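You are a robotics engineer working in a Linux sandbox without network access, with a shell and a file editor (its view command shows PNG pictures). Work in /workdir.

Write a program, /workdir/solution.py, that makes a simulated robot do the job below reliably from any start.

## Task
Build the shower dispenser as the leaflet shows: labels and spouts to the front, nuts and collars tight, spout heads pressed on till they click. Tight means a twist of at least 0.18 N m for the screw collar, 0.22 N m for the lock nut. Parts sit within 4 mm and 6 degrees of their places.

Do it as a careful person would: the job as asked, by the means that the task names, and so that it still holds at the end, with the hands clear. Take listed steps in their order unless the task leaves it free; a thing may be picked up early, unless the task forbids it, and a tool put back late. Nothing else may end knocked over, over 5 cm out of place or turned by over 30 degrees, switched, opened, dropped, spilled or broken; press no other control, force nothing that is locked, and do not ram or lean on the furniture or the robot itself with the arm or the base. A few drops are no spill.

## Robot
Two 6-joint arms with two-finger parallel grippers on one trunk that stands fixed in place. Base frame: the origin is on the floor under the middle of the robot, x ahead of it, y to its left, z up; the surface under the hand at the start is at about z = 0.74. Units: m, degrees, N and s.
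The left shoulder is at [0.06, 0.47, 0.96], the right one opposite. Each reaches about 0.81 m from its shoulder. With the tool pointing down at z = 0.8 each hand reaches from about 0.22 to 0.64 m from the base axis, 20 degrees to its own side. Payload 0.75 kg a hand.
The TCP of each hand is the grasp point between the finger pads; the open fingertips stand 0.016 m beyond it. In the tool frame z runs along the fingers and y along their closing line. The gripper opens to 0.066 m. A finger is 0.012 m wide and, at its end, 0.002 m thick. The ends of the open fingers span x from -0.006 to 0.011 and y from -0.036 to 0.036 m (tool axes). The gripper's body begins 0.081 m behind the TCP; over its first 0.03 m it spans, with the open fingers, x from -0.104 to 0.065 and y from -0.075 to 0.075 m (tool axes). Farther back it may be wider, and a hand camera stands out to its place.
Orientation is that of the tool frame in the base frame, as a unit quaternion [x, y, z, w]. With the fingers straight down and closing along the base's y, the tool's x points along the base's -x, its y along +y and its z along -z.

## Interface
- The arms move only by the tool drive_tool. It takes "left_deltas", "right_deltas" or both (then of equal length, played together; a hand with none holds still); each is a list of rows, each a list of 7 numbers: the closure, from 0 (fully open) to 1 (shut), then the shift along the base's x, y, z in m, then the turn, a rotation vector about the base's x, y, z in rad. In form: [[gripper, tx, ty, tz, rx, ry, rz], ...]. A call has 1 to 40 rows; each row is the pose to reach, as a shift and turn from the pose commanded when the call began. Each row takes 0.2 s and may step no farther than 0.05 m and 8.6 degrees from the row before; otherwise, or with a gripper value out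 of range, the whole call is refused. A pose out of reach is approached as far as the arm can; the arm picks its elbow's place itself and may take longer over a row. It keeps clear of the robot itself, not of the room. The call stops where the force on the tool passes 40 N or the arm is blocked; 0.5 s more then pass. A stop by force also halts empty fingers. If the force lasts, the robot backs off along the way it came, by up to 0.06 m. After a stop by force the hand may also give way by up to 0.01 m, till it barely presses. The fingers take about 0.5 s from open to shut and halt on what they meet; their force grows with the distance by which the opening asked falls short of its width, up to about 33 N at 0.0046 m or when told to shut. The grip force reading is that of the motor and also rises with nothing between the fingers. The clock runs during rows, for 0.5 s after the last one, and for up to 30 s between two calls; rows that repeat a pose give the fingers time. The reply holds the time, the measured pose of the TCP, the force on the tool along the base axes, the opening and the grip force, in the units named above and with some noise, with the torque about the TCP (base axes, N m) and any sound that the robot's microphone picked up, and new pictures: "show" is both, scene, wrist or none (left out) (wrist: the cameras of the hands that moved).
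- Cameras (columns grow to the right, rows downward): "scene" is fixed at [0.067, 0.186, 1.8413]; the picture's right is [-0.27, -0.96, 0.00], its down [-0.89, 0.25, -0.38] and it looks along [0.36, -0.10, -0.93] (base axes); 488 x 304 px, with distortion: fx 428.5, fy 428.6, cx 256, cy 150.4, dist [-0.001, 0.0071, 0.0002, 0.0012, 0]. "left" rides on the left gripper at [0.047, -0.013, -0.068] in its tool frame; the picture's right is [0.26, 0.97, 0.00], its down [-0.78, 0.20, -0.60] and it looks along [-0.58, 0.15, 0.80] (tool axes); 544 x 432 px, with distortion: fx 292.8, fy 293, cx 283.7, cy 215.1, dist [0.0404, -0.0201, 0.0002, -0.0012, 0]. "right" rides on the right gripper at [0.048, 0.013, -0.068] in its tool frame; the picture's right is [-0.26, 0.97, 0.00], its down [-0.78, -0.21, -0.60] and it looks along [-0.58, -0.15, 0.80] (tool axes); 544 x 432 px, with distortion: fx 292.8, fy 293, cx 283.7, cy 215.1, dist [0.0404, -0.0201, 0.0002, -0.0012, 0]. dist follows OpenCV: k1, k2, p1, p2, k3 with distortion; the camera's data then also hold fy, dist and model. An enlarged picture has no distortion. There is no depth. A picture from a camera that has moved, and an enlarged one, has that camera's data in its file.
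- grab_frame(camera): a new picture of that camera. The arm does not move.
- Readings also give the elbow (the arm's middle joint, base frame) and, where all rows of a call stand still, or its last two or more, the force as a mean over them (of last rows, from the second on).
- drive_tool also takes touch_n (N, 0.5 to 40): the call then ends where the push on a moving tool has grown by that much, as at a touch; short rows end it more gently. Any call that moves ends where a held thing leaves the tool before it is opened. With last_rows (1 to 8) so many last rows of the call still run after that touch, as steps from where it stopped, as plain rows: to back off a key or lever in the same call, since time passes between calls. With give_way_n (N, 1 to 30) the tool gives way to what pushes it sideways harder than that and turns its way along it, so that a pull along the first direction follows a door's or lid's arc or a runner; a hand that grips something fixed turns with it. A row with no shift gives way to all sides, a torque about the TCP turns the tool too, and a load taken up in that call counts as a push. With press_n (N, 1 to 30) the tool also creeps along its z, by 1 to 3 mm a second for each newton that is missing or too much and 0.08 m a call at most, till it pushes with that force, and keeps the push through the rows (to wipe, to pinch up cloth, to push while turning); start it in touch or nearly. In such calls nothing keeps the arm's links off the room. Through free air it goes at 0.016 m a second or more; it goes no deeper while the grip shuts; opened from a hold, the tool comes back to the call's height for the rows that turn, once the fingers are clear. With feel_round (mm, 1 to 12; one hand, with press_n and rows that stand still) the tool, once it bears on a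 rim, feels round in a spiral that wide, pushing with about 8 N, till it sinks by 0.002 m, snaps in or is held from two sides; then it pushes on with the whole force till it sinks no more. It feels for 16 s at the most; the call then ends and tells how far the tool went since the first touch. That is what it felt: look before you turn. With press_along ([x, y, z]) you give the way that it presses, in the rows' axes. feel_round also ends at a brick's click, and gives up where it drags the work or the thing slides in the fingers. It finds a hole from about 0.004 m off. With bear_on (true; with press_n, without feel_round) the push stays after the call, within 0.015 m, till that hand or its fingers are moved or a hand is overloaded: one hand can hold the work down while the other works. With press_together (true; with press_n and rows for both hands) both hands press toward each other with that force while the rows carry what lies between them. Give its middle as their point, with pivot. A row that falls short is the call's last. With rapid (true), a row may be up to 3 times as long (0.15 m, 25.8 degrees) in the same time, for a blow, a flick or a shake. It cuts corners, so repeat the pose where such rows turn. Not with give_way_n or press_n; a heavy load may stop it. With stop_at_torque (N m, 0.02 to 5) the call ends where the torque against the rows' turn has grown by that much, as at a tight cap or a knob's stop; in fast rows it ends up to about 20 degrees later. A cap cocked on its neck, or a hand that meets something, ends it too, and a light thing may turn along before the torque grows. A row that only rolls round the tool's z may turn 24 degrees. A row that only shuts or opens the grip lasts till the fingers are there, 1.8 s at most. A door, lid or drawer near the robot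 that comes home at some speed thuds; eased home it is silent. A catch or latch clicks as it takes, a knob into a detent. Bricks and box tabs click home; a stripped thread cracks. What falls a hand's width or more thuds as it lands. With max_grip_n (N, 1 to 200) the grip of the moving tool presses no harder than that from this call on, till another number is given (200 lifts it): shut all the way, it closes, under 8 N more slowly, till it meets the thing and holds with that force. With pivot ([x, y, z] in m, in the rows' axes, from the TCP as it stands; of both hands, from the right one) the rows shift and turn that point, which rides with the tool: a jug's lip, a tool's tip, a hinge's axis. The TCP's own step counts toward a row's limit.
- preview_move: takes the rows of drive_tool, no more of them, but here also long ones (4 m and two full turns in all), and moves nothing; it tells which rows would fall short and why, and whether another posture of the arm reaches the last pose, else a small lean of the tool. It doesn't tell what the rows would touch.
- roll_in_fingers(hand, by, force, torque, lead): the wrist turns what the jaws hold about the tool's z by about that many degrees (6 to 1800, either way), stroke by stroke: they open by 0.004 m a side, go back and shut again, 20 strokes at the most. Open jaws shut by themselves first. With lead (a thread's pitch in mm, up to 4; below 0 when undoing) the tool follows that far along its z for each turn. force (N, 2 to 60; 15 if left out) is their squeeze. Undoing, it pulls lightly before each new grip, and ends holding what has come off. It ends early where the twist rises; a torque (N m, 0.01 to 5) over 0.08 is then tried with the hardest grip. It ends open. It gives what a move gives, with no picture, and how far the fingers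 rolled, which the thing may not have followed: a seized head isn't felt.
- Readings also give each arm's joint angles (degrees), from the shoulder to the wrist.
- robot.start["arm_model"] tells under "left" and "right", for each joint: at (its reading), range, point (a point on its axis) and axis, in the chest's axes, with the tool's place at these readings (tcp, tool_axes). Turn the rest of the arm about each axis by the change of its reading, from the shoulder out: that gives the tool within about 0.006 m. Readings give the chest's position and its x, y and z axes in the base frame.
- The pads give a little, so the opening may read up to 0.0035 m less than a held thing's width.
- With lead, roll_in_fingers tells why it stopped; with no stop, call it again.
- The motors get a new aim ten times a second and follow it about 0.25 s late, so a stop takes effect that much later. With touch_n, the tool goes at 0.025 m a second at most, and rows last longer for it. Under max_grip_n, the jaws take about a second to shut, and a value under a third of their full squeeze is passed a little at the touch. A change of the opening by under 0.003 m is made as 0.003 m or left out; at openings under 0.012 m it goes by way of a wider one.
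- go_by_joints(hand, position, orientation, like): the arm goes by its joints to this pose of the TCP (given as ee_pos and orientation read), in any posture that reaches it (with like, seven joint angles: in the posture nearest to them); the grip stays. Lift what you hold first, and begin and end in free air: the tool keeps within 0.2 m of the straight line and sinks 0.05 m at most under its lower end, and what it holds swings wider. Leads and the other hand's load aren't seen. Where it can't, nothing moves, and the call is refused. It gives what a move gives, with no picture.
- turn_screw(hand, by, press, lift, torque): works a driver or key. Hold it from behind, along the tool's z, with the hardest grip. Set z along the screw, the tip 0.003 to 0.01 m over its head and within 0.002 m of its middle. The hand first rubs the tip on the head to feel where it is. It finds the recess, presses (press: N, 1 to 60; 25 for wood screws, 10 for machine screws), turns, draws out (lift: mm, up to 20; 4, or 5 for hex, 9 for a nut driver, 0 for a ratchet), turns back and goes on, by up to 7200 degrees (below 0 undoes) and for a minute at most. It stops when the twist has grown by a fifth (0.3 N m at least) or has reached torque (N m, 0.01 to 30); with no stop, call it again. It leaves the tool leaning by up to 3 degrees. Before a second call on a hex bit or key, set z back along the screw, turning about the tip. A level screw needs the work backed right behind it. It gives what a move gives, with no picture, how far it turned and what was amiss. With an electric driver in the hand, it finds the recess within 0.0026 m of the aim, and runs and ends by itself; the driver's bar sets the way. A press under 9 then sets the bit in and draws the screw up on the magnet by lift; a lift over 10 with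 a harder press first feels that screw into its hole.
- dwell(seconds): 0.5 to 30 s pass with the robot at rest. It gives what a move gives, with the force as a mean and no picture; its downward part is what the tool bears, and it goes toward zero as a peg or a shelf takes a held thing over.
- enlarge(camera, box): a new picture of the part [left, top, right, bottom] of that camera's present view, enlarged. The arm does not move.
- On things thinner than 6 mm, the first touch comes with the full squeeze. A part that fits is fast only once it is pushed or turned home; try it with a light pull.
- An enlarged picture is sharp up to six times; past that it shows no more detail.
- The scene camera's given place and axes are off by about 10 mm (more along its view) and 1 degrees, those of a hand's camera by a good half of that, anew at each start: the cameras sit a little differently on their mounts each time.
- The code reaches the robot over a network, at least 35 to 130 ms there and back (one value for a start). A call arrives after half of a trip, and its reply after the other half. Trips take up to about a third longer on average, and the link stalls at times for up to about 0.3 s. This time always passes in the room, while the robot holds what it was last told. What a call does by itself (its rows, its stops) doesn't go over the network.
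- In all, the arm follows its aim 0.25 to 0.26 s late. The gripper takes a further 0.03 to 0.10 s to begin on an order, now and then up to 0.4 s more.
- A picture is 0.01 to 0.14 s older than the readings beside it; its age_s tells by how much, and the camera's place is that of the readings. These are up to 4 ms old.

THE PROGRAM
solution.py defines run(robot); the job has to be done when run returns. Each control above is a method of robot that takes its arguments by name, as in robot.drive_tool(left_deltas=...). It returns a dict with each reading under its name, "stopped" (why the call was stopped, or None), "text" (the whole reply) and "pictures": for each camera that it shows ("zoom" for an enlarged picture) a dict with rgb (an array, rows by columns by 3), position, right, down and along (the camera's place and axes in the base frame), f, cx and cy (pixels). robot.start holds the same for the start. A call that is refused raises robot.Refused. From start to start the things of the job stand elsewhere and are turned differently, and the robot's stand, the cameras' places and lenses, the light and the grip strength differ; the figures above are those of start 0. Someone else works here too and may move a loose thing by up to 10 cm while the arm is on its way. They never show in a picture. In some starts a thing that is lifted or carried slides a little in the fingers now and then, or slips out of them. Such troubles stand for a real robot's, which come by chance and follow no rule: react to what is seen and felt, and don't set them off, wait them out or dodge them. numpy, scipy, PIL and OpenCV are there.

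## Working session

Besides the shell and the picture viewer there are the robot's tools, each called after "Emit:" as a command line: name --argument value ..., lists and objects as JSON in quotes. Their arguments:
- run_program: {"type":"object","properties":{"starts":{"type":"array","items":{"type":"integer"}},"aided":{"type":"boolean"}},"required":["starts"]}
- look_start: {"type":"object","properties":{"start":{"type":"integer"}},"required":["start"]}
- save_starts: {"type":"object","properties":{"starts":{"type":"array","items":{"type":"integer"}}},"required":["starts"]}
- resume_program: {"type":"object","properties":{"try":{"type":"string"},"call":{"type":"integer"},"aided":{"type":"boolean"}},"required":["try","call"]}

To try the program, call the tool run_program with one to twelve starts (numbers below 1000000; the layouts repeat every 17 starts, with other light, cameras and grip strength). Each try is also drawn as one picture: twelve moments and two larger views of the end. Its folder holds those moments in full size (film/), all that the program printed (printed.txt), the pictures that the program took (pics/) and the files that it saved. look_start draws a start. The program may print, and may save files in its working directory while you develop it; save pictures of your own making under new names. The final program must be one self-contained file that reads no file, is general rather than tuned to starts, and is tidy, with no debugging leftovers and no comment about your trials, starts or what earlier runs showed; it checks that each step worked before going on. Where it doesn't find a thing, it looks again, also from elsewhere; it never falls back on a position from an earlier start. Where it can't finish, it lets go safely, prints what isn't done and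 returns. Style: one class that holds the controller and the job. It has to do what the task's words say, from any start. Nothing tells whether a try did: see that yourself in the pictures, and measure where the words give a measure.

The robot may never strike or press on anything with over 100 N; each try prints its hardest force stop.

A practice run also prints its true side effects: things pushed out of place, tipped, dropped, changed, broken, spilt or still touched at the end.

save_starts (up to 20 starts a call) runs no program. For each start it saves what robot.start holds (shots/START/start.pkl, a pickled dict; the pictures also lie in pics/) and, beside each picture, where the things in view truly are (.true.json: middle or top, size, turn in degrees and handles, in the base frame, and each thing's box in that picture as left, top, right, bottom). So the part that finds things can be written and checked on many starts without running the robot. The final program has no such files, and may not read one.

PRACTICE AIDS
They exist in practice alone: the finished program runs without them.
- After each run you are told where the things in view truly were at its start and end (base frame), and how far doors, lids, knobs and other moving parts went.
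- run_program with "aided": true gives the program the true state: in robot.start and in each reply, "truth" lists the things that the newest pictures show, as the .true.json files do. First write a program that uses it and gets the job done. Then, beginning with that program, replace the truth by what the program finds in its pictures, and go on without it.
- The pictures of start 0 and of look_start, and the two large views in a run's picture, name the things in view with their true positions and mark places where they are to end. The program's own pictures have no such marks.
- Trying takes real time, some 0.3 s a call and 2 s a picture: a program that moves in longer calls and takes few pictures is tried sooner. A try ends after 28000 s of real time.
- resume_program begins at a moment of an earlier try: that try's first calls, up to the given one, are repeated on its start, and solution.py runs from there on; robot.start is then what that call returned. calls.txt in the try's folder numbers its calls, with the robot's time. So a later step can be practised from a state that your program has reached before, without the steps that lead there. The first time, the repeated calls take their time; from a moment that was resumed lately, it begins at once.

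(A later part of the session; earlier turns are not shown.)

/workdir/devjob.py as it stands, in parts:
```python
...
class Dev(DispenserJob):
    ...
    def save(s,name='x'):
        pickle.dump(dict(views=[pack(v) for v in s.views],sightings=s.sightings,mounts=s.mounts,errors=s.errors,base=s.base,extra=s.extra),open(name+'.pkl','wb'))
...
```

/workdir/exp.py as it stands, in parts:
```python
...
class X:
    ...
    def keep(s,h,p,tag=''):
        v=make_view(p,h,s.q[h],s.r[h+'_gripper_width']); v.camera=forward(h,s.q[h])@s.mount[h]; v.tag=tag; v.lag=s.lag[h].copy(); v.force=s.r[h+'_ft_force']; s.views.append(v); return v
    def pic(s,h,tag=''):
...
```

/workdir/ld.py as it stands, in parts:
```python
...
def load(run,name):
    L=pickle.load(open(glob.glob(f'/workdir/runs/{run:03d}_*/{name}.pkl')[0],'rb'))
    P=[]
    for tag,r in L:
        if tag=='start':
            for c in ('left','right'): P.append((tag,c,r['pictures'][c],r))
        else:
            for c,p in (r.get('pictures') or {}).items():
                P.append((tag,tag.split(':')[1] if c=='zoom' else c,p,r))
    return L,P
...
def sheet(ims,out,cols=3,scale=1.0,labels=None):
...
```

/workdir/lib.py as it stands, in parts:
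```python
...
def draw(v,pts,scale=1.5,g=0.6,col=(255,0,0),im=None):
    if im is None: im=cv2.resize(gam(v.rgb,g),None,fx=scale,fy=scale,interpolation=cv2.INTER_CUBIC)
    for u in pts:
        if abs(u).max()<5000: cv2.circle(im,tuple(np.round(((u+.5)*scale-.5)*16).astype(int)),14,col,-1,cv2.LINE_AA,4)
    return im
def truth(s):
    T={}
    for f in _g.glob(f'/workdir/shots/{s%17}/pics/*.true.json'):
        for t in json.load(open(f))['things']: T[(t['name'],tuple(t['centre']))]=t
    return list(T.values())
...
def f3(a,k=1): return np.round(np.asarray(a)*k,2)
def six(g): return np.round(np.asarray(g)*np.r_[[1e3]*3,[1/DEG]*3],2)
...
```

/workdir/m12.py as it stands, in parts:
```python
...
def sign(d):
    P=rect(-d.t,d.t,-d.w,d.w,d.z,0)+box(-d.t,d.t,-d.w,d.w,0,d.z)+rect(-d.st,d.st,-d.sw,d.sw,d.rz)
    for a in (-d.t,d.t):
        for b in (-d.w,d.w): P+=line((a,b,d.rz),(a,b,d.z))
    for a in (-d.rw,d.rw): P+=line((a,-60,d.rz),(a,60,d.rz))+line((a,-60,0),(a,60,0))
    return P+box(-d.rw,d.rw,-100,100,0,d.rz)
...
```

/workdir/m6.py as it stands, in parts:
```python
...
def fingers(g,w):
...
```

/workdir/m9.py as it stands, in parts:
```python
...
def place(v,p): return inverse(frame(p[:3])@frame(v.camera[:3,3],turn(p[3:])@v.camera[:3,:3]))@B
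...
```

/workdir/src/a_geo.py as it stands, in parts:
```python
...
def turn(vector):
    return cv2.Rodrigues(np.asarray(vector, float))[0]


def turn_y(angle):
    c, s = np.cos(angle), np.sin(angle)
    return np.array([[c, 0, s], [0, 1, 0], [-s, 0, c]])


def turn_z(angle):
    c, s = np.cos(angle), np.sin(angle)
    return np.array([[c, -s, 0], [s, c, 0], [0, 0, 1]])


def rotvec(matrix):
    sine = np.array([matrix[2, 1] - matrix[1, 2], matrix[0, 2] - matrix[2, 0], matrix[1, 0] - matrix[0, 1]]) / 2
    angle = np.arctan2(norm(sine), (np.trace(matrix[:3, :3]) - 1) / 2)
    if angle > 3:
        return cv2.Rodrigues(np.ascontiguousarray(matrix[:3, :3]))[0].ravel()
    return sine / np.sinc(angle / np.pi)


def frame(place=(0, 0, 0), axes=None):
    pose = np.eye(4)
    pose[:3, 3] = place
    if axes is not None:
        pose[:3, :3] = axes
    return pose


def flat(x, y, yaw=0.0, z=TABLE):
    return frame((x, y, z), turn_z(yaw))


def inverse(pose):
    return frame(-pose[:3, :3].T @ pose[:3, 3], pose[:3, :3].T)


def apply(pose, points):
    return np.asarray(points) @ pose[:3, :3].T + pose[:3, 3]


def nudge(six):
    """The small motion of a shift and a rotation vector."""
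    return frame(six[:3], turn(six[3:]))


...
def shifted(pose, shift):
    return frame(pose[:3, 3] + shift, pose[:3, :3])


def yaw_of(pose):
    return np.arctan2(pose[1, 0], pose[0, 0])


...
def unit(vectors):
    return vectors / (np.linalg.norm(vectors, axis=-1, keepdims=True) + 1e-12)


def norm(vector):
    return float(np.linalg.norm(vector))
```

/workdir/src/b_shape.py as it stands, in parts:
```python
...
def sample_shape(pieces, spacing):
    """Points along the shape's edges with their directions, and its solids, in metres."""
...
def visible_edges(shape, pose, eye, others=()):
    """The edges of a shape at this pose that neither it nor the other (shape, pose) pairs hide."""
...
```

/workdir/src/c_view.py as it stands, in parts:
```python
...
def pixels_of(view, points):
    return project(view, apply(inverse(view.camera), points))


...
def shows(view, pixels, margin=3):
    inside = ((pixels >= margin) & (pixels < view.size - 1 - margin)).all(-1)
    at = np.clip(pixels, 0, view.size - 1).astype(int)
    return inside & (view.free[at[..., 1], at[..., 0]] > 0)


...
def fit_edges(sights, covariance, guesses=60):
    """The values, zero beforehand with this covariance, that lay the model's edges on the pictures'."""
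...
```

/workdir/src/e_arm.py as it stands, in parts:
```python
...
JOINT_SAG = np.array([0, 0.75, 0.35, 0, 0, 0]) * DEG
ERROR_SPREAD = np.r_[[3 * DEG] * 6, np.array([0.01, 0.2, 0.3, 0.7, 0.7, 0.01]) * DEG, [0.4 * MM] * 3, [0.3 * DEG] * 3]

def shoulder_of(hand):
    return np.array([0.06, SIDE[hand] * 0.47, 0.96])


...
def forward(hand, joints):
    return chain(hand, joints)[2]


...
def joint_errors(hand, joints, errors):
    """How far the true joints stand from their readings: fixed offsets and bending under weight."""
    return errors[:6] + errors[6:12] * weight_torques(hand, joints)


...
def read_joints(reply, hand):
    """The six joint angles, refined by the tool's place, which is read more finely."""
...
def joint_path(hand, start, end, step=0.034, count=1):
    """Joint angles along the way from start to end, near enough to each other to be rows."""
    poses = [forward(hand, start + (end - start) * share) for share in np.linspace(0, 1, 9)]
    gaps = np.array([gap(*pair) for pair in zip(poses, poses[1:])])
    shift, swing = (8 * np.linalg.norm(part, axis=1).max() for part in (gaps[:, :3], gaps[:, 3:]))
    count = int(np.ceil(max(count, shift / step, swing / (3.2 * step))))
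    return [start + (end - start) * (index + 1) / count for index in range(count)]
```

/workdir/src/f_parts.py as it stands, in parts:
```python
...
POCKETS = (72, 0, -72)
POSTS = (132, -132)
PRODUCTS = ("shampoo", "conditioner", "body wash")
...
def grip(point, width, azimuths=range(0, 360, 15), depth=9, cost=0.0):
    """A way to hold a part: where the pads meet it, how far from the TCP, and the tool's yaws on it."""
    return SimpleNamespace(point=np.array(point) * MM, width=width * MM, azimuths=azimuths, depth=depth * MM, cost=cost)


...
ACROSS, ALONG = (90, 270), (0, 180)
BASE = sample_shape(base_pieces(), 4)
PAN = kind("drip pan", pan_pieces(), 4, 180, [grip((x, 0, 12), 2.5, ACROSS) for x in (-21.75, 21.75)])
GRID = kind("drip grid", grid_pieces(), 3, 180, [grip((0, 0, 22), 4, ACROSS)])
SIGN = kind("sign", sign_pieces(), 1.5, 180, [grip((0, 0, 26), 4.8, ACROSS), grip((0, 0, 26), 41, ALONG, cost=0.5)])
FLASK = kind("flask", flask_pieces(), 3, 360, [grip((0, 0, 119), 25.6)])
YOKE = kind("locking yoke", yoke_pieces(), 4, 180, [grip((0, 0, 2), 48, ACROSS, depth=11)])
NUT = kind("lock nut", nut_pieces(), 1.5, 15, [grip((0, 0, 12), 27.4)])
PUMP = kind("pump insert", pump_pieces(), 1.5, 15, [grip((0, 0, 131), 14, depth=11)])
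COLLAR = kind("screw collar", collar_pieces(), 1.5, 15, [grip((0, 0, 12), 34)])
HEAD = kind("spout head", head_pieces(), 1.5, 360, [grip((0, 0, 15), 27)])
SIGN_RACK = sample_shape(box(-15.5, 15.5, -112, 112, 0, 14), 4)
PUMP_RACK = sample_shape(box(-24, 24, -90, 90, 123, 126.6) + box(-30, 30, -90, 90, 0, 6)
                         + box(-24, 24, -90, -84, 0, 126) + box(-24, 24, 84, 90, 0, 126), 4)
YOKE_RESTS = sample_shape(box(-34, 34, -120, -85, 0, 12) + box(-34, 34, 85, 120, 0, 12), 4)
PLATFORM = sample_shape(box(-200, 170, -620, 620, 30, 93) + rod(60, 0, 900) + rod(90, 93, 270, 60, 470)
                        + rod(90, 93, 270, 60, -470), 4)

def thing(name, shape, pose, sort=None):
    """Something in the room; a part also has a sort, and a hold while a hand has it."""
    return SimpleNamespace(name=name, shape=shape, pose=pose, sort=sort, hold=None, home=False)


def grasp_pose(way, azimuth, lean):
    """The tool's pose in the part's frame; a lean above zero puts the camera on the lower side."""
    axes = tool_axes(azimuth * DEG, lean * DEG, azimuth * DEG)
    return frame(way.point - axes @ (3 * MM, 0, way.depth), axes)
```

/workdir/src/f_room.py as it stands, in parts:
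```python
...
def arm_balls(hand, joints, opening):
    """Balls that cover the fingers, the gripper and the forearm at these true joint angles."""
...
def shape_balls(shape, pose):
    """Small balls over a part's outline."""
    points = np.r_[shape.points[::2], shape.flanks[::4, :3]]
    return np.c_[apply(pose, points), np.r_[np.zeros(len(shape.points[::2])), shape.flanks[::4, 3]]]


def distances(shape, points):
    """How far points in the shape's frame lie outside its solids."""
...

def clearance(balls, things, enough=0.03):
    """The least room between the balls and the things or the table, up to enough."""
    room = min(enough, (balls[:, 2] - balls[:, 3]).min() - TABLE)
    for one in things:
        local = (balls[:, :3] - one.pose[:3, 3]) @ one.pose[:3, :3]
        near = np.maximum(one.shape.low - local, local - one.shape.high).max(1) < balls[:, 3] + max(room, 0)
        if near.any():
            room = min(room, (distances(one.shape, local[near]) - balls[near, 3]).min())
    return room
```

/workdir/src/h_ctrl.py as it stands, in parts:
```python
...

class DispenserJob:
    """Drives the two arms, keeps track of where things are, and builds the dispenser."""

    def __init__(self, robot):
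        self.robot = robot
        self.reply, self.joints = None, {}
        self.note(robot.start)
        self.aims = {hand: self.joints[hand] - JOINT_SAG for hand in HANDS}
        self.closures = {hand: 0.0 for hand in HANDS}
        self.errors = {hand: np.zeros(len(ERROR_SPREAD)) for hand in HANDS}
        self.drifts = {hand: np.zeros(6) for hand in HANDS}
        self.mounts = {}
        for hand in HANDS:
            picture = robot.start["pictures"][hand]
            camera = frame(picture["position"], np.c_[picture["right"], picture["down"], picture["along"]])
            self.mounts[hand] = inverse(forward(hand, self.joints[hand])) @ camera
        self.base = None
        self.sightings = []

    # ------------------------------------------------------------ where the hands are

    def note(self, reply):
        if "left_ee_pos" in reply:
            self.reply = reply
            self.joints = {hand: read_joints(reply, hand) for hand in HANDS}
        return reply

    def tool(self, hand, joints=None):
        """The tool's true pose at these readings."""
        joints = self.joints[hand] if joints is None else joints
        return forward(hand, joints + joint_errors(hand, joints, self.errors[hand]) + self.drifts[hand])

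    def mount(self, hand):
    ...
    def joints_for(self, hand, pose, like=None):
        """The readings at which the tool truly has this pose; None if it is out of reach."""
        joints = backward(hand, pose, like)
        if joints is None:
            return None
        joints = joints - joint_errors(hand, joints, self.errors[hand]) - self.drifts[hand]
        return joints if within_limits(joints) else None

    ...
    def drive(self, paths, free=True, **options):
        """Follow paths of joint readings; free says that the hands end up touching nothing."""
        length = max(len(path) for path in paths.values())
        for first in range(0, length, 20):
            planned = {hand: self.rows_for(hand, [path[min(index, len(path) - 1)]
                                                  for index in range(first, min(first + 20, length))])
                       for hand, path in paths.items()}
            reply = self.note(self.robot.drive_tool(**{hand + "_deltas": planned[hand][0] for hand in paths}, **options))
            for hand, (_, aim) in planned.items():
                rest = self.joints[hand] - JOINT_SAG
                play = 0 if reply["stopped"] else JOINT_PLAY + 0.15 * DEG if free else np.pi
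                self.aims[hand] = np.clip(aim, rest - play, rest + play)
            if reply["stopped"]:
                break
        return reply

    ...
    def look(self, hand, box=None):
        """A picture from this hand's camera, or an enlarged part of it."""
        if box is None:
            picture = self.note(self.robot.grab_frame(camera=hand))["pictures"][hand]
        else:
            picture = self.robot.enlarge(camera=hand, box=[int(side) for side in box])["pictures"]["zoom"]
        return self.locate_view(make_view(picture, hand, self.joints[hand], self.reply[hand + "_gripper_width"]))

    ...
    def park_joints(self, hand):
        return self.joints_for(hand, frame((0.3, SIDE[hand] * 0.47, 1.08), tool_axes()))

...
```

```bash
cd /workdir; python - <<'E'
p='/workdir/src/f_parts.py'; s=open(p).read()
s=s.replace('''[grip((x, 0, 12), 2.5, ACROSS) for x in (-21.75, 21.75)]''','''[grip((0, y, 12), 2.5, ACROSS) for y in (-21.75, 21.75)]''')
s=s.replace('''return frame(way.point - axes @ (3 * MM, 0, way.depth), axes)''','''return frame(turn_z(azimuth * DEG) @ way.point - axes @ way.pads, axes)''')
s=s.replace('''    """A way to hold a part: where the pads meet it, how far from the TCP, and the tool's yaws on it."""
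    return SimpleNamespace(point=np.array(point) * MM, width=width * MM, azimuths=azimuths, depth=depth * MM, cost=cost)''','''    """A way to hold a part: a point of it that goes round with the tool's azimuth, and its place on the pads."""
    return SimpleNamespace(point=np.array(point) * MM, width=width * MM, azimuths=azimuths, cost=cost,
                           pads=np.array([3, 0, depth]) * MM)''')
s=s.replace('''PLATFORM = sample''','''TABLE_TOP = sample_shape(box(-500, 1500, -1500, 1500, -100, 0), 4)
LEAFLET = sample_shape(box(0, 200, -280, 280, 0, 330), 4)
PLATFORM = sample''')
s=s.replace('''def thing(name, shape, pose, sort=None):
    """Something in the room; a part also has a sort, and a hold while a hand has it."""
    return SimpleNamespace(name=name, shape=shape, pose=pose, sort=sort, hold=None, home=False)
''','''def thing(name, shape, pose, sort=None):
    """Something in the room; a part also has a sort, and a depth to which it stands in something."""
    return SimpleNamespace(name=name, shape=shape, pose=pose, sort=sort, depth=0.0, home=False)


def berth(pose, depth=0.0):
    """A place for a part, which it enters from above by this depth."""
    return SimpleNamespace(pose=pose, depth=depth)
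''')
open(p,'w').write(s)
p='/workdir/src/f_room.py'; s=open(p).read()
s=s[:s.index('def clearance')]+'''def clearances(balls, things, enough=0.025):
    """The room between each ball and the nearest of the things, up to enough."""
    room = np.full(len(balls), enough)
    for one in things:
        local = (balls[:, :3] - one.pose[:3, 3]) @ one.pose[:3, :3]
        near = np.maximum(one.shape.low - local, local - one.shape.high).max(1) < balls[:, 3] + enough
        if near.any():
            room[near] = np.minimum(room[near], distances(one.shape, local[near]) - balls[near, 3])
    return room


def crowding(balls, things):
    """A cost that grows as the balls near the things; endless where they touch."""
    room = clearances(balls, things, 0.012)
    if room.min() < 0:
        return np.inf
    return float(np.clip(balls[:, 3] / 0.02, 0.05, 1) @ (1 - room / 0.012) ** 2)


def strain(joints):
    """A cost that grows as the elbow or the wrist straightens and as joints near their limits."""
    if joints is None or joints[2] < 25 * DEG:
        return np.inf
    spare = np.minimum(joints - JOINT_LOW, JOINT_HIGH - joints).min() / DEG
    return sum(max(0.0, short) ** 2 for short in ((50 - joints[2] / DEG) / 16, (35 - joints[4] / DEG) / 15,
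                                                  (18 - spare) / 12))
'''
open(p,'w').write(s)
p='/workdir/src/h_ctrl.py'; s=open(p).read()
s=s.replace('''        self.base = None
        self.sightings = []
''','''        self.base = None
        self.sightings = []
        self.things = [thing("table", TABLE_TOP, flat(0, 0)), thing("platform", PLATFORM, flat(0, 0))]
        self.loads = {hand: None for hand in HANDS}
        self.random = np.random.default_rng(0)
''')
s=s.replace('''    def tool(self, hand, joints=None):
        """The tool's true pose at these readings."""
        joints = self.joints[hand] if joints is None else joints
        return forward(hand, joints + joint_errors(hand, joints, self.errors[hand]) + self.drifts[hand])
''','''    def true_joints(self, hand, joints):
        return joints + joint_errors(hand, joints, self.errors[hand]) + self.drifts[hand]

    def tool(self, hand, joints=None):
        """The tool's true pose at these readings."""
        return forward(hand, self.true_joints(hand, self.joints[hand] if joints is None else joints))

    def opening(self, hand):
        return self.reply[hand + "_gripper_width"]
''')
s=s.replace('''self.joints[hand], self.reply[hand + "_gripper_width"]))''','''self.joints[hand], self.opening(hand)))''')
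s=s.replace('''            self.joints = {hand: read_joints(reply, hand) for hand in HANDS}
''','''            self.joints = {hand: read_joints(reply, hand) for hand in HANDS}
            for hand, load in self.loads.items():
                if load:
                    load.part.pose = self.tool(hand) @ load.hold
''')
s=s.replace('''        self.reply, self.joints = None, {}
''','''        self.reply, self.joints = None, {}
        self.loads = {hand: None for hand in HANDS}
''').replace('''        self.loads = {hand: None for hand in HANDS}
        self.random''','''        self.random''')
s=s.replace('''class DispenserJob:''','''class Setback(Exception):
    """A step did not work out."""


class DispenserJob:''')
open(p,'w').write(s)
E
cat > src/i_move.py <<'E'
    # ------------------------------------------------------------ finding a way

    def obstacles(self, hand):
        load = self.loads[hand]
        return [one for one in self.things if not load or one is not load.part]

    def room(self, hand, joints):
        """The least room that the arm and its load have at these readings."""
        balls, load = arm_balls(hand, self.true_joints(hand, joints), self.opening(hand)), self.loads[hand]
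        if load:
            balls = np.r_[balls, shape_balls(load.part.shape, self.tool(hand, joints) @ load.hold)]
        return clearances(balls, self.obstacles(hand)).min()

    def stretch(self, hand, start, end):
        """Readings from start to end; a load stays upright on the way. None where that cannot be."""
        if not self.loads[hand]:
            return joint_path(hand, start, end)
        first, last = self.tool(hand, start), self.tool(hand, end)
        wrists = [apply(pose, (0, 0, -TOOL_LENGTH)) for pose in (first, last)]
        yaw = yaw_of(last @ inverse(first))
        rest = rotvec(turn_z(-yaw) @ (last @ inverse(first))[:3, :3])
        for swing in (yaw, yaw - np.sign(yaw) * 2 * np.pi):
            count = 1 + int(max(norm(wrists[1] - wrists[0]) + 0.15 * abs(swing), 0.3 * (abs(swing) + norm(rest))) / 0.028)
            path = [start]
            for share in np.arange(1, count + 1) / count:
                axes = turn_z(share * swing) @ turn(share * rest) @ first[:3, :3]
                wrist = wrists[0] + share * (wrists[1] - wrists[0])
                joints = self.joints_for(hand, frame(wrist + TOOL_LENGTH * axes[:, 2], axes), path[-1])
                if joints is None or abs(joints - path[-1]).max() > 20 * DEG:
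                    break
                path.append(joints)
            if len(path) > count and abs(path[-1] - end).max() < 2 * DEG:
                return path[1:-1] + [end]
        return None

    def lifted(self, hand, joints, height, aside=(0, 0, 0), yaw=0.0):
        """The readings with the tool raised to a height, drawn toward the shoulder where it must be."""
        pose = self.tool(hand, joints)
        pose = frame(pose[:3, 3] + aside + max(0.0, height - pose[2, 3]) * UP, turn_z(yaw) @ pose[:3, :3])
        inward = unit((shoulder_of(hand) - pose[:3, 3]) * (1, 1, 0))
        for pull in np.arange(0, 0.2, 0.01):
            found = self.joints_for(hand, shifted(pose, pull * inward), joints)
            if found is not None and found[2] > 24 * DEG:
                return found
        return None

    def route(self, hand, goal):
        """A path of readings to the goal that keeps clear of everything."""
        start = self.joints[hand]
        ends = [(self.tool(hand, joints), self.room(hand, joints)) for joints in (start, goal)]

        def is_clear(joints):
            pose = self.tool(hand, joints)
            aways = [(norm((pose - end)[:3, 3]) + 0.05 * norm((pose - end)[:3, :3]), room) for end, room in ends]
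            return self.room(hand, joints) > min([0.02] + [room - 2 * MM + 0.12 * away for away, room in aways])

        def detours():
            yield []
            for height in np.arange(min(end[2, 3] for end, _ in ends) + 0.04, 1.16, 0.04):
                yield [self.lifted(hand, joints, height) for joints in (start, goal)]
            for _ in range(300):
                height, aside = self.random.uniform(0.9, 1.2), self.random.normal(0, (0.07, 0.1, 0))
                middle = self.lifted(hand, (start, goal)[self.random.integers(2)], height, aside, self.random.normal())
                raised = [self.lifted(hand, joints, self.random.uniform(height - 0.15, height)) for joints in (start, goal)]
                yield [raised[0], middle, raised[1]]

        for stops in detours():
            if any(stop is None for stop in stops) or not all(is_clear(stop) for stop in stops):
                continue
            corners = [start] + stops + [goal]
            pieces = [self.stretch(hand, *pair) for pair in zip(corners, corners[1:])]
            if None in pieces:
                continue
            path = [joints for piece in pieces for joints in piece + piece[-1:]]
            if all(is_clear(joints) and is_clear((joints + before) / 2) for before, joints in zip([start] + path, path)):
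                return path
        raise Setback("no clear way for the %s arm" % hand)

    def travel(self, hand, goal):
        """Go round everything to a pose or to joint readings."""
        goal = self.joints_for(hand, goal) if goal.ndim == 2 else goal
        if goal is None:
            raise Setback("out of the %s arm's reach" % hand)
        if self.drive({hand: self.route(hand, goal)})["stopped"]:
            raise Setback("the %s arm was stopped on its way" % hand)

    def line_to(self, hand, pose, step, start=None):
        """Readings along a straight line to a pose."""
        joints = self.joints[hand] if start is None else start
        first = self.tool(hand, joints)
        move = gap(first, pose)
        count, path = 1 + int(max(norm(move[:3]), 0.3 * norm(move[3:])) / step), []
        for share in np.arange(1, count + 1) / count:
            joints = self.joints_for(hand, first @ nudge(share * move), joints)
            if joints is None:
                raise Setback("out of the %s arm's reach" % hand)
            path.append(joints)
        return path

    def glide(self, hand, pose, step=0.015, **options):
        path = self.line_to(hand, pose, step)
        return self.drive({hand: path + path[-1:]}, **options)

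    def steady(self, hand, pose, point, tolerance, tries=4):
        """Go to a pose again until a point of the tool stands over its place within the tolerance."""
        for _ in range(tries):
            miss = apply(self.tool(hand), point) - apply(pose, point)
            if norm(miss * (1, 1, 0.6)) < tolerance:
                break
            self.glide(hand, pose)

    def park(self, hand):
        if abs(self.joints[hand] - self.park_joints(hand)).max() > 5 * DEG:
            self.travel(hand, self.park_joints(hand))

    # ------------------------------------------------------------ choosing grasps

    def grasp_options(self, part, place, slack, keys=None, quick=False):
        """The cost and the best azimuth of every grasp that a hand can make on the part at this place."""
        sort, options = part.sort, {}
        near = [one for one in self.things if one is not part
                and distances(one.shape, apply(inverse(one.pose), place.pose[None, :3, 3]))[0] < 0.33]
        near.append(thing(part.name, part.shape, place.pose))
        for hand, (index, way), lean in itertools.product(HANDS, enumerate(sort.grips), LEANS):
            for azimuth in way.azimuths:
                key = (hand, index, lean, azimuth % sort.period)
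                if keys is not None and key not in keys:
                    continue
                pose = place.pose @ grasp_pose(way, azimuth, lean)
                cost, bound = way.cost + (lean / 45) ** 2, options.get(key, (np.inf,))[0]
                steps = []
                for shift in ((place.depth + HOVER) * UP, 0, -0.03 * pose[:3, 2], -STAND_OFF * pose[:3, 2]):
                    steps.append(self.joints_for(hand, shifted(pose, shift), steps[0] if steps else None))
                    cost += strain(steps[-1]) / 3
                    if cost >= bound:
                        break
                for joints in steps:
                    if not quick and cost < bound:
                        balls = arm_balls(hand, self.true_joints(hand, joints), gape(way, slack))
                        cost += crowding(balls, near) / 2
                if cost < bound:
                    options[key] = (cost, azimuth)
        return options

    def table_rests(self, part):
        """Free places on the table where a part can be set down for another grasp."""
        others = [one for one in self.things if one is not part and one.name != "table"]
        rests = []
        for _ in range(1500):
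            x, y = self.base[:2, 3] + self.random.uniform((-0.22, -0.42), (0.1, 0.42))
            pose = flat(x, y, self.random.uniform(-np.pi, np.pi))
            if x > 0.22 and clearances(shape_balls(part.shape, pose), others).min() > 0.02:
                rests.append(berth(pose))
        return rests[:160]

    def plan_leg(self, part, goal, rests=None):
        """The next carry that brings a part toward its goal: straight there, or to a rest on the way."""
        def best_leg(starts, ends, place):
            legs = [SimpleNamespace(cost=starts[key][0] + ends[key][0], hand=key[0], way=part.sort.grips[key[1]],
                                    lean=key[2], azimuth=starts[key][1], end_azimuth=ends[key][1], place=place)
                    for key in starts if key in ends]
            return min(legs, key=lambda leg: leg.cost, default=SimpleNamespace(cost=np.inf))

        def relay(rest, quick):
            options = self.grasp_options(part, rest, WIDE_SLACK, starts.keys() | ends.keys(), quick)
            leg = best_leg(starts, options, rest)
            leg.cost += RELAY_COST + min(best_leg(options, ends, goal).cost,
                                         40 + 50 * norm((rest.pose - goal.pose)[:2, 3]))
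            return leg

        starts = self.grasp_options(part, part, WIDE_SLACK)
        for key, (cost, azimuth) in self.grasp_options(part, part, NARROW_SLACK).items():
            starts.setdefault(key, (cost + 2, azimuth))
        ends = self.grasp_options(part, goal, NARROW_SLACK)
        legs = [best_leg(starts, ends, goal)]
        if starts and ends and legs[0].cost > RELAY_COST + 2:
            rests = self.table_rests(part) if rests is None else rests
            legs += [relay(rest, False) for rest in sorted(rests, key=lambda rest: relay(rest, True).cost)[:12]]
        leg = min(legs, key=lambda leg: leg.cost)
        if leg.cost == np.inf:
            raise Setback("no grasp found for the %s" % part.name)
        return leg
E
cat >> src/f_parts.py <<'E'


def gape(way, slack):
    """The opening that leaves this slack beside a grip."""
    return float(np.clip(way.width + 2 * slack, 0.014, FULL_OPENING))


LEANS = (-40, -25, -12, 0, 10, 20, 30, 40, 50, 60, 70)
WIDE_SLACK, NARROW_SLACK = 8 * MM, 4 * MM
HOVER, STAND_OFF = 12 * MM, 70 * MM
RELAY_COST = 5
E
cat >> devjob.py <<'E'
KIND={'flask':FLASK,'sign':SIGN,'pan':PAN,'grid':GRID,'yoke':YOKE,'nut':NUT,'insert':PUMP,'collar':COLLAR,'head':HEAD}
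def furnish(j,s,extra=()):
    """dev: things from the truth"""
    j.things=j.things[:2]+[thing('base',BASE,j.base),thing('leaflet',LEAFLET,j.base@frame((.19,0,0),turn_y(20*DEG)))]
    for t in truth(s):
        k=KIND[t['name'].split()[-1]]; P=flat(*t['centre'][:2],(t['yaw']+90)*DEG,{SIGN.name:.744,PUMP.name:.748,YOKE.name:.752}.get(k.name,.74))
        if k is HEAD: P=P@frame((.0165,0,0))
        p=thing(t['name'],k.shape,P,k); p.depth={SIGN.name:.01,PUMP.name:.119}.get(k.name,0.); j.things.append(p)
    for k,x,y,a in extra: j.things.append(thing(k.name,k.shape,flat(x,y,a*DEG),k))
    for k,S in ((SIGN,SIGN_RACK),(PUMP,PUMP_RACK),(YOKE,YOKE_RESTS)):
        Q=[p.pose for p in j.things if p.sort is k]; c=np.mean([q[:2,3] for q in Q],0); j.things.append(thing(k.name+' rack',S,flat(*c,yaw_of(Q[0]))))
def parts(j,k): return [p for p in j.things if p.sort is k]
def legstr(l): return f'{l.hand[0]} g{round(l.way.width*1e3)} lean{l.lean} az{l.azimuth}>{l.end_azimuth} c{l.cost:.1f}'
E
cat > t12.py <<'E'
exec(open('/workdir/devjob.py').read())
class R: pass
BASES={0:(.433,.03),1:(.50,-.115),3:(.538,-.066),4:(.436,.13),12:(.57,.04),9:(.54,.02),8:(.46,-.11)}
for s in map(int,sys.argv[1:]):
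    r=R(); r.start=pickle.load(open(f'shots/{s}/start.pkl','rb')); j=DispenserJob(r); j.base=flat(*BASES[s]); bx,by=BASES[s]
    furnish(j,s,[(NUT,bx-.22,by-.22,0),(NUT,bx-.22,by-.3,0)]); t0=time.time(); print('START',s)
    B=lambda x,y,z,d:berth(j.base@frame(np.array([x,y,z])*MM),d*MM)
    def do(p,goal,alts=None):
        out=[]
        for k in range(4):
            try: l=j.plan_leg(p,goal,alts)
            except Setback as e: out.append(str(e)); p.pose=goal.pose; break
            out.append(legstr(l)); p.pose=l.place.pose; p.depth=l.place.depth
            if l.place is goal: break
        print(' ',p.name,' | '.join(out))
    do(parts(j,PAN)[0],B(-80,0,6,6)); do(parts(j,GRID)[0],B(-80,0,8,16))
    for i in (2,1,0):
        for p in parts(j,SIGN):
            if p.name.startswith(PRODUCTS[i]): do(p,B(-42,POCKETS[i],26,10),[B(-42,y,26,10) for y in POCKETS[:i]])
    for i in (2,1,0): do([p for p in parts(j,FLASK) if p.name.startswith(PRODUCTS[i])][0],B(0,POCKETS[i],6,30))
    do(parts(j,YOKE)[0],B(0,0,112.3,25))
    for p,y in zip(parts(j,NUT),POSTS): do(p,B(0,y,116.3,9))
    for i,p in enumerate(parts(j,PUMP)): do(p,B(0,POCKETS[i],18.4,119),[B(0,y,18.4,119) for y in POCKETS[i+1:]])
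    for p,y in zip(parts(j,COLLAR),POCKETS): do(p,B(0,y,125,46))
    for p,y in zip(parts(j,HEAD),POCKETS): do(p,B(0,y,160,11))
    print(round(time.time()-t0))
E
python - <<'E'
p='/workdir/src/h_ctrl.py'; s=open(p).read(); print(s[s.index('    def __init__'):s.index('    # ---')])
E
python t12.py 0 3 12
```

```text
    def __init__(self, robot):
        self.robot = robot
        self.reply, self.joints = None, {}
        self.loads = {hand: None for hand in HANDS}
        self.note(robot.start)
        self.aims = {hand: self.joints[hand] - JOINT_SAG for hand in HANDS}
        self.closures = {hand: 0.0 for hand in HANDS}
        self.errors = {hand: np.zeros(len(ERROR_SPREAD)) for hand in HANDS}
        self.drifts = {hand: np.zeros(6) for hand in HANDS}
        self.mounts = {}
        for hand in HANDS:
            picture = robot.start["pictures"][hand]
            camera = frame(picture["position"], np.c_[picture["right"], picture["down"], picture["along"]])
            self.mounts[hand] = inverse(forward(hand, self.joints[hand])) @ camera
        self.base = None
        self.sightings = []
        self.things = [thing("table", TABLE_TOP, flat(0, 0)), thing("platform", PLATFORM, flat(0, 0))]
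        self.random = np.random.default_rng(0)


START 0
  drip pan no grasp found for the drip pan
  drip grid l g4 lean0 az270>90 c2.2
  body wash sign l g5 lean-12 az90>90 c1.7
  conditioner sign l g5 lean0 az90>90 c1.2
  shampoo sign l g5 lean0 az90>270 c1.3
  body wash flask l g26 lean20 az300>300 c1.8
  conditioner flask l g26 lean10 az330>330 c1.5
  shampoo flask l g26 lean10 az30>30 c1.5
  locking yoke l g48 lean10 az270>270 c1.3
  lock nut r g27 lean50 az195>75 c5.8
  lock nut r g27 lean10 az180>150 c1.1
  pump insert r g14 lean40 az330>60 c2.8
  pump insert r g14 lean30 az0>60 c1.8
  pump insert r g14 lean-12 az225>255 c1.2
  screw collar r g34 lean40 az90>75 c2.9
  screw collar r g34 lean20 az255>60 c1.6
  spout head r g27 lean40 az30>30 c4.0
  spout head r g27 lean30 az0>0 c3.0
14
START 3
  drip pan no grasp found for the drip pan
  drip grid l g4 lean-40 az90>90 c3.6
  body wash sign l g41 lean-25 az180>180 c12.0 | r g41 lean30 az0>0 c4.0
  conditioner sign l g5 lean50 az270>270 c5.9
  shampoo sign l g41 lean-25 az180>180 c3.4
  body wash flask l g26 lean40 az210>210 c9.3 | r g26 lean20 az60>60 c1.8
  conditioner flask r g26 lean40 az15>15 c2.9
  shampoo flask l g26 lean30 az315>315 c2.3
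  locking yoke r g48 lean-25 az90>270 c1.7
  lock nut r g27 lean-40 az300>240 c4.0
  lock nut r g27 lean10 az150>30 c1.1
  pump insert r g14 lean-40 az150>240 c2.5
  pump insert r g14 lean30 az315>45 c1.8
  pump insert r g14 lean20 az315>30 c1.3
  screw collar no grasp found for the screw collar
  screw collar r g34 lean20 az105>30 c1.7
  spout head r g27 lean-40 az195>195 c3.5
  spout head r g27 lean-25 az195>195 c1.5
16
START 12
  drip pan no grasp found for the drip pan
  drip grid l g4 lean20 az90>270 c1.8
  body wash sign l g5 lean50 az270>270 c6.8
  conditioner sign l g5 lean30 az270>270 c2.7
  shampoo sign l g41 lean-12 az180>180 c2.3
  body wash flask l g26 lean-40 az150>150 c4.1
  conditioner flask l g26 lean30 az315>315 c2.3
  shampoo flask l g26 lean20 az315>315 c1.8
  locking yoke l g48 lean40 az270>270 c5.0
  lock nut r g27 lean-12 az105>225 c6.8 | l g27 lean10 az300>330 c1.1
  lock nut r g27 lean20 az120>30 c1.5
  pump insert r g14 lean70 az330>60 c9.8
  pump insert r g14 lean50 az330>45 c4.4
  pump insert r g14 lean-40 az255>240 c2.5
  screw collar r g34 lean-25 az165>105 c7.9 | l g34 lean20 az180>330 c1.5
  screw collar r g34 lean50 az30>30 c4.3
  spout head r g27 lean-12 az345>345 c6.9 | l g27 lean20 az330>330 c1.4
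  spout head r g27 lean10 az150>150 c7.7 | l g27 lean30 az330>330 c2.3
46
```

```bash
cd /workdir; python - <<'E'
p='/workdir/src/f_parts.py'; s=open(p).read()
s=s.replace("grip((0, y, 12), 2.5, ACROSS)","grip((0, y, 15), 2.5, ACROSS, depth=10)")
open(p,'w').write(s)
p='/workdir/src/i_move.py'; s=open(p).read()
s=s.replace("options[key] = (cost, azimuth)","options[key] = (cost, azimuth, gape(way, slack))")
s=s.replace("""lean=key[2], azimuth=starts[key][1], end_azimuth=ends[key][1], place=place)""","""lean=key[2], azimuth=starts[key][1], gape=starts[key][2],
                                    end_azimuth=ends[key][1], place=place)""")
s=s.replace("""        for key, (cost, azimuth) in self.grasp_options(part, part, NARROW_SLACK).items():
            starts.setdefault(key, (cost + 2, azimuth))""","""        for key, (cost, *rest) in self.grasp_options(part, part, NARROW_SLACK).items():
            starts.setdefault(key, (cost + 2, *rest))""")
s=s.replace('''"""The cost and the best azimuth of every''','''"""The cost, the best azimuth and the opening of every''')
open(p,'w').write(s)
p='/workdir/src/h_ctrl.py'; s=open(p).read()
s=s.replace('''            for hand, (_, aim) in planned.items():
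                rest = self.joints[hand] - JOINT_SAG
''','''            for hand, (_, aim) in planned.items():
                if free:
                    aim = aim + LEARNING * (self.joints[hand] - paths[hand][:first + 20][-1])
                rest = self.joints[hand] - JOINT_SAG
''')
open(p,'w').write(s)
p='/workdir/src/e_arm.py'; s=open(p).read()
s=s.replace('''ERROR_SPREAD =''','''LEARNING = np.array([0.6, 0.6, 0.6, 0.25, 0.25, 0.25])
ERROR_SPREAD =''')
open(p,'w').write(s)
E
cat > src/j_work.py <<'E'
    # ------------------------------------------------------------ following parts in pictures

    def fit_thing(self, views, one, spread, about=None, guesses=60):
        """Fit a thing's edges; it may shift and turn about a frame, by default its own, with this spread."""
        about = one.pose if about is None else about
        inner = inverse(about) @ one.pose
        others = [(other.shape, other.pose) for other in self.things
                  if other is not one and other.name not in ("table", "leaflet")
                  and norm((other.pose - one.pose)[:2, 3]) < 0.3]

        def pose(values):
            return about @ nudge(values) @ inner

        fit = fit_edges([(view, lambda values, view=view: visible_edges(one.shape, pose(values), view.camera[:3, 3], others),
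                          lambda values, view=view: inverse(view.camera) @ pose(values)) for view in views],
                        spread, guesses)
        fit.pose = pose(fit.values)
        return fit

    def see_resting(self, hand, part, spread=4 * MM):
        """Look at a part that stands upright and note its pose; says whether it was seen."""
        turns = 0.01 * DEG if part.sort.period < 90 else spread / (0.03 + part.shape.high[1])
        fit = self.fit_thing([self.look(hand)], part, [spread, spread, 0.7 * MM, 0.2 * DEG, 0.2 * DEG, turns])
        if fit.share < 0.3:
            return False
        part.pose = flat(*fit.pose[:2, 3], yaw_of(fit.pose), fit.pose[2, 3])
        return True

    def see_load(self, hand):
        """Look how the part sits in the fingers."""
        load = self.loads[hand]
        if self.opening(hand) < load.width - 1.5 * MM:
            raise Setback("the %s slipped out" % load.part.name)
        view = self.look(hand)
        fit = self.fit_thing([view], load.part, [2 * MM, 0.7 * MM, 2 * MM, 1.5 * DEG, 3 * DEG, 1.5 * DEG],
                             self.tool(hand) @ frame(load.way.pads), 100)
        if fit.share > 0.3:
            load.part.pose, load.hold = fit.pose, inverse(self.tool(hand)) @ fit.pose

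    # ------------------------------------------------------------ picking and placing

    def pick(self, part, leg):
        hand, grasp = leg.hand, grasp_pose(leg.way, leg.azimuth, leg.lean)
        self.set_fingers({hand: leg.gape})
        self.travel(hand, part.pose @ grasp @ frame((0, 0, -STAND_OFF)))
        if not self.see_resting(hand, part):
            raise Setback("the %s is not where it was" % part.name)
        pose = part.pose @ grasp
        self.glide(hand, pose @ frame((0, 0, -0.025)))
        self.glide(hand, pose, 8 * MM)
        self.steady(hand, pose, leg.way.pads, 1.2 * MM, 2)
        self.set_fingers({hand: 0})
        width = self.opening(hand)
        if not max(0.4 * MM, leg.way.width - 5 * MM) < width < leg.way.width + 2.5 * MM:
            self.set_fingers({hand: leg.gape})
            self.glide(hand, pose @ frame((0, 0, -STAND_OFF)))
            raise Setback("the fingers missed the %s" % part.name)
        hold = inverse(self.tool(hand)) @ part.pose
        hold[1, 3] = inverse(grasp)[1, 3]
        self.loads[hand] = SimpleNamespace(part=part, hold=hold, way=leg.way, width=width)
        self.glide(hand, shifted(pose, (part.depth + HOVER) * UP), 8 * MM)
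        self.see_load(hand)

    def tool_for(self, hand, pose, height=0.0, aside=(0, 0)):
        """The tool's pose that puts the load at a pose, or so far above and beside it."""
        return shifted(pose, np.r_[aside, height]) @ inverse(self.loads[hand].hold)

    def insert(self, hand, pose, depth):
        """Lower the load to its seat; where it sticks on the way, lift it a little and try beside."""
        load = self.loads[hand]
        aside, clear = np.zeros(2), depth + 3 * MM
        for attempt in range(14):
            self.glide(hand, self.tool_for(hand, pose, clear, aside), 6 * MM)
            self.steady(hand, self.tool_for(hand, pose, clear, aside), load.hold[:3, 3], 0.6 * MM, 3)
            height = clear
            while True:
                aim = max(height - 10 * MM, -4 * MM)
                self.glide(hand, self.tool_for(hand, pose, aim, aside), 3 * MM, free=False)
                height = (load.part.pose - pose)[2, 3]
                if height < min(2 * MM, depth / 2 + 1 * MM):
                    return
                if height > aim + 3 * MM:
                    break
            clear = height + 2.5 * MM
            aside = 0.6 * MM * np.sqrt(attempt + 1) * turn_z(2.4 * attempt)[:2, 0]
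        raise Setback("the %s does not go into its place" % load.part.name)

    def let_go(self, hand):
        load, self.loads[hand] = self.loads[hand], None
        self.drive({hand: [self.joints[hand] + 0.05 * DEG * np.sign(self.aims[hand] + JOINT_SAG - self.joints[hand])] * 2},
                   free=False)
        self.set_fingers({hand: gape(load.way, NARROW_SLACK)})
        self.glide(hand, self.tool(hand) @ frame((0, 0, -0.03)), 8 * MM)
        self.glide(hand, self.tool(hand) @ frame((0, 0, 0.03 - STAND_OFF)))

    def carry(self, part, leg):
        hand, place = leg.hand, leg.place
        self.park(HANDS[1 - HANDS.index(hand)])
        self.pick(part, leg)
        pose = place.pose @ frame(axes=turn_z((leg.end_azimuth - leg.azimuth) * DEG))
        self.travel(hand, self.tool_for(hand, pose, place.depth + HOVER))
        self.see_load(hand)
        self.insert(hand, pose, place.depth)
        self.let_go(hand)
        part.pose, part.depth = pose, place.depth
        self.see_resting(hand, part, 2 * MM)
        return gap(pose, part.pose)
E
cat >> devjob.py <<'E'
class Count:
    def __init__(s,r,n=0): s.r=r; s.n=n; s.start=r.start; s.Refused=r.Refused
    def __getattr__(s,k):
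        f=getattr(s.r,k)
        def g(**kw): s.n+=1; return f(**kw)
        return g
class Lab(Dev):
    def __init__(s,robot,resume=None):
        if resume is None: super().__init__(Count(robot)); s.npic=0; return
        sys.stdout=open('log.txt','w',buffering=1); s.__dict__.update(pickle.load(open(resume,'rb'))); s.views=[]; s.t0=time.time(); s.robot=Count(robot,s.ncall)
        K={k.name:k for k in KIND.values()}
        for t in s.things:
            if t.sort is not None: t.sort=K[t.sort.name]; t.shape=t.sort.shape
    def mark(s,name):
        s.ncall=s.robot.n; d={k:v for k,v in s.__dict__.items() if k not in('robot','views')}; d['reply']={k:v for k,v in s.reply.items() if k!='pictures'}
        pickle.dump(d,open(f'{name}_{s.ncall}.ck','wb')); print('== MARK',name,s.ncall,round(time.time()-s.t0))
    def fit_thing(s,views,one,spread,about=None,guesses=60):
        f=super().fit_thing(views,one,spread,about,guesses); s.npic+=1; v=views[0]
        print(f'  fit#{s.npic} {one.name} {"rest" if about is None else "held"} share {f.share:.2f} n{f.count}',six(f.values))
        px=pixels_of(v,apply(f.pose,visible_edges(one.shape,f.pose,v.camera[:3,3])[0])); im=draw(v,px[shows(v,px)],1,.6)[::-1,::-1].copy()
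        cv2.putText(im,f'{s.npic} {one.name} {f.share:.2f}',(5,20),0,.6,(255,255,0),2); cv2.imwrite(f'fit{s.npic:03d}.jpg',im[...,::-1]); v.fit=(s.npic,one.name,one.pose,f.pose,about,spread); return f
    def glide(s,hand,pose,step=.015,**o):
        r=super().glide(hand,pose,step,**o); L=s.loads[hand]; p=L.hold[:3,3] if L else np.array([.003,0,.009]); T=s.tool(hand)
        print(f'   {s.robot.n} glide{"" if o.get("free",True) else "*"} z{(apply(pose,p)[2]-TABLE)*1e3:.1f} miss',f3(apply(T,p)-apply(pose,p),1e3),'rot',f3(rotvec(T@inverse(pose))/DEG),'F',r[hand+'_ft_force'],r['stopped'] or ''); return r
    def set_fingers(s,o,**k):
        r=super().set_fingers(o,**k); print('   fingers',{h:(round(w*1e3),r[h+'_gripper_width'],r[h+'_grasp_force']) for h,w in o.items()}); return r
    def note(s,r):
        t=r.get('text','')
        if hasattr(s,'npic') and any(w in t for w in('click','thud','crack','sound','heard')): print('   TEXT',[l for l in t.splitlines() if any(w in l for w in('click','thud','crack','sound','heard'))])
        return super().note(r)
    def at(s,x,y,z,d): return berth(s.base@frame(np.array([x,y,z])*MM),d*MM)
    def do(s,p,goal,rests=None):
        for k in range(3):
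            try:
                l=s.plan_leg(p,goal,rests); print(p.name,legstr(l)); print(' result',six(s.carry(p,l)))
                if l.place is goal: break
            except Setback as e:
                print(' SETBACK',e)
                for h in HANDS:
                    if s.loads[h]: s.let_go(h); k=9
                if k==9: break
        s.mark(p.name.replace(' ','_'))
def fits(run,ids,out='v/a.png',cols=4,scale=.7):
    d=_g.glob(f'/workdir/runs/{run:03d}_*')[0] if isinstance(run,int) else run
    sheet([cv2.imread(f'{d}/fit{i:03d}.jpg')[...,::-1] for i in ids],out,cols,scale)
E
cat > solution.py <<'E'
exec(open('/workdir/devjob.py').read())
def run(robot):
    j=Lab(robot)
    j.mounts,j.errors,j.base,j.sightings=pickle.load(open('/workdir/cal0.pkl','rb'))
    try:
        j.swing({h:j.park_joints(h) for h in HANDS})
        furnish(j,0,[(NUT,.215,-.235,0)]); j.mark('start')
        j.do(parts(j,PAN)[0],j.at(-80.1,0,6,6)); j.do(parts(j,GRID)[0],j.at(-80.1,0,8,16))
        for i in (2,1,0): j.do([p for p in parts(j,SIGN) if p.name.startswith(PRODUCTS[i])][0],j.at(-42,POCKETS[i],26,10))
        for i in (2,1,0): j.do([p for p in parts(j,FLASK) if p.name.startswith(PRODUCTS[i])][0],j.at(0,POCKETS[i],6,30))
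        j.do(parts(j,YOKE)[0],j.at(0,0,112.3,25))
    finally: j.save()
E
```

```text
(no output)
```

Emit:
run_program --starts '[0]'

```text
start 0: the program ran to its end; ended at 348 s after 250 calls; force stops 0; side effects: none; picture: runs/010_start0/film.png
truly, at the start (base frame, m): shampoo flask middle [0.588, 0.272, 0.805], turned -104.0 degrees; shampoo sign middle [0.489, 0.234, 0.761], turned -92.0 degrees; pump insert middle [0.506, -0.152, 0.824], turned -86.0 degrees; conditioner flask middle [0.513, 0.137, 0.805], turned -35.0 degrees; conditioner sign middle [0.495, 0.374, 0.761], turned -92.0 degrees; pump insert middle [0.51, -0.212, 0.824], turned -86.0 degrees; body wash flask middle [0.433, 0.513, 0.805], turned -67.0 degrees; body wash sign middle [0.492, 0.304, 0.761], turned -92.0 degrees; pump insert middle [0.514, -0.271, 0.824], turned -86.0 degrees; locking yoke middle [0.251, 0.011, 0.754], turned -93.0 degrees; drip pan middle [0.34, 0.317, 0.749], turned -92.0 degrees; drip grid middle [0.226, 0.327, 0.754], turned -77.0 degrees; screw collar middle [0.391, -0.139, 0.749], turned -87.0 degrees; spout head middle [0.311, -0.209, 0.751], turned -127.0 degrees; screw collar middle [0.4, -0.295, 0.749], turned -59.0 degrees; spout head middle [0.278, -0.281, 0.751], turned -98.0 degrees
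truly, at the end (base frame, m): shampoo flask middle [0.438, 0.102, 0.811], turned -89.0 degrees; shampoo sign middle [0.396, 0.101, 0.779], turned -90.0 degrees; pump insert middle [0.506, -0.152, 0.824], turned -86.0 degrees; conditioner flask middle [0.438, 0.029, 0.811], turned -90.0 degrees; conditioner sign middle [0.397, 0.029, 0.779], turned -90.0 degrees; pump insert middle [0.51, -0.212, 0.824], turned -86.0 degrees; body wash flask middle [0.438, -0.042, 0.811], turned -92.0 degrees; body wash sign middle [0.396, -0.042, 0.779], turned -89.0 degrees; pump insert middle [0.514, -0.271, 0.824], turned -86.0 degrees; locking yoke middle [0.437, 0.031, 0.854], turned -90.0 degrees; drip pan middle [0.359, 0.03, 0.755], turned 90.0 degrees; drip grid middle [0.361, 0.03, 0.764], turned 90.0 degrees; screw collar middle [0.391, -0.139, 0.749], turned -87.0 degrees; spout head middle [0.311, -0.209, 0.751], turned -127.0 degrees; screw collar middle [0.4, -0.295, 0.749], turned -59.0 degrees; spout head middle [0.278, -0.281, 0.751], turned -98.0 degrees
```

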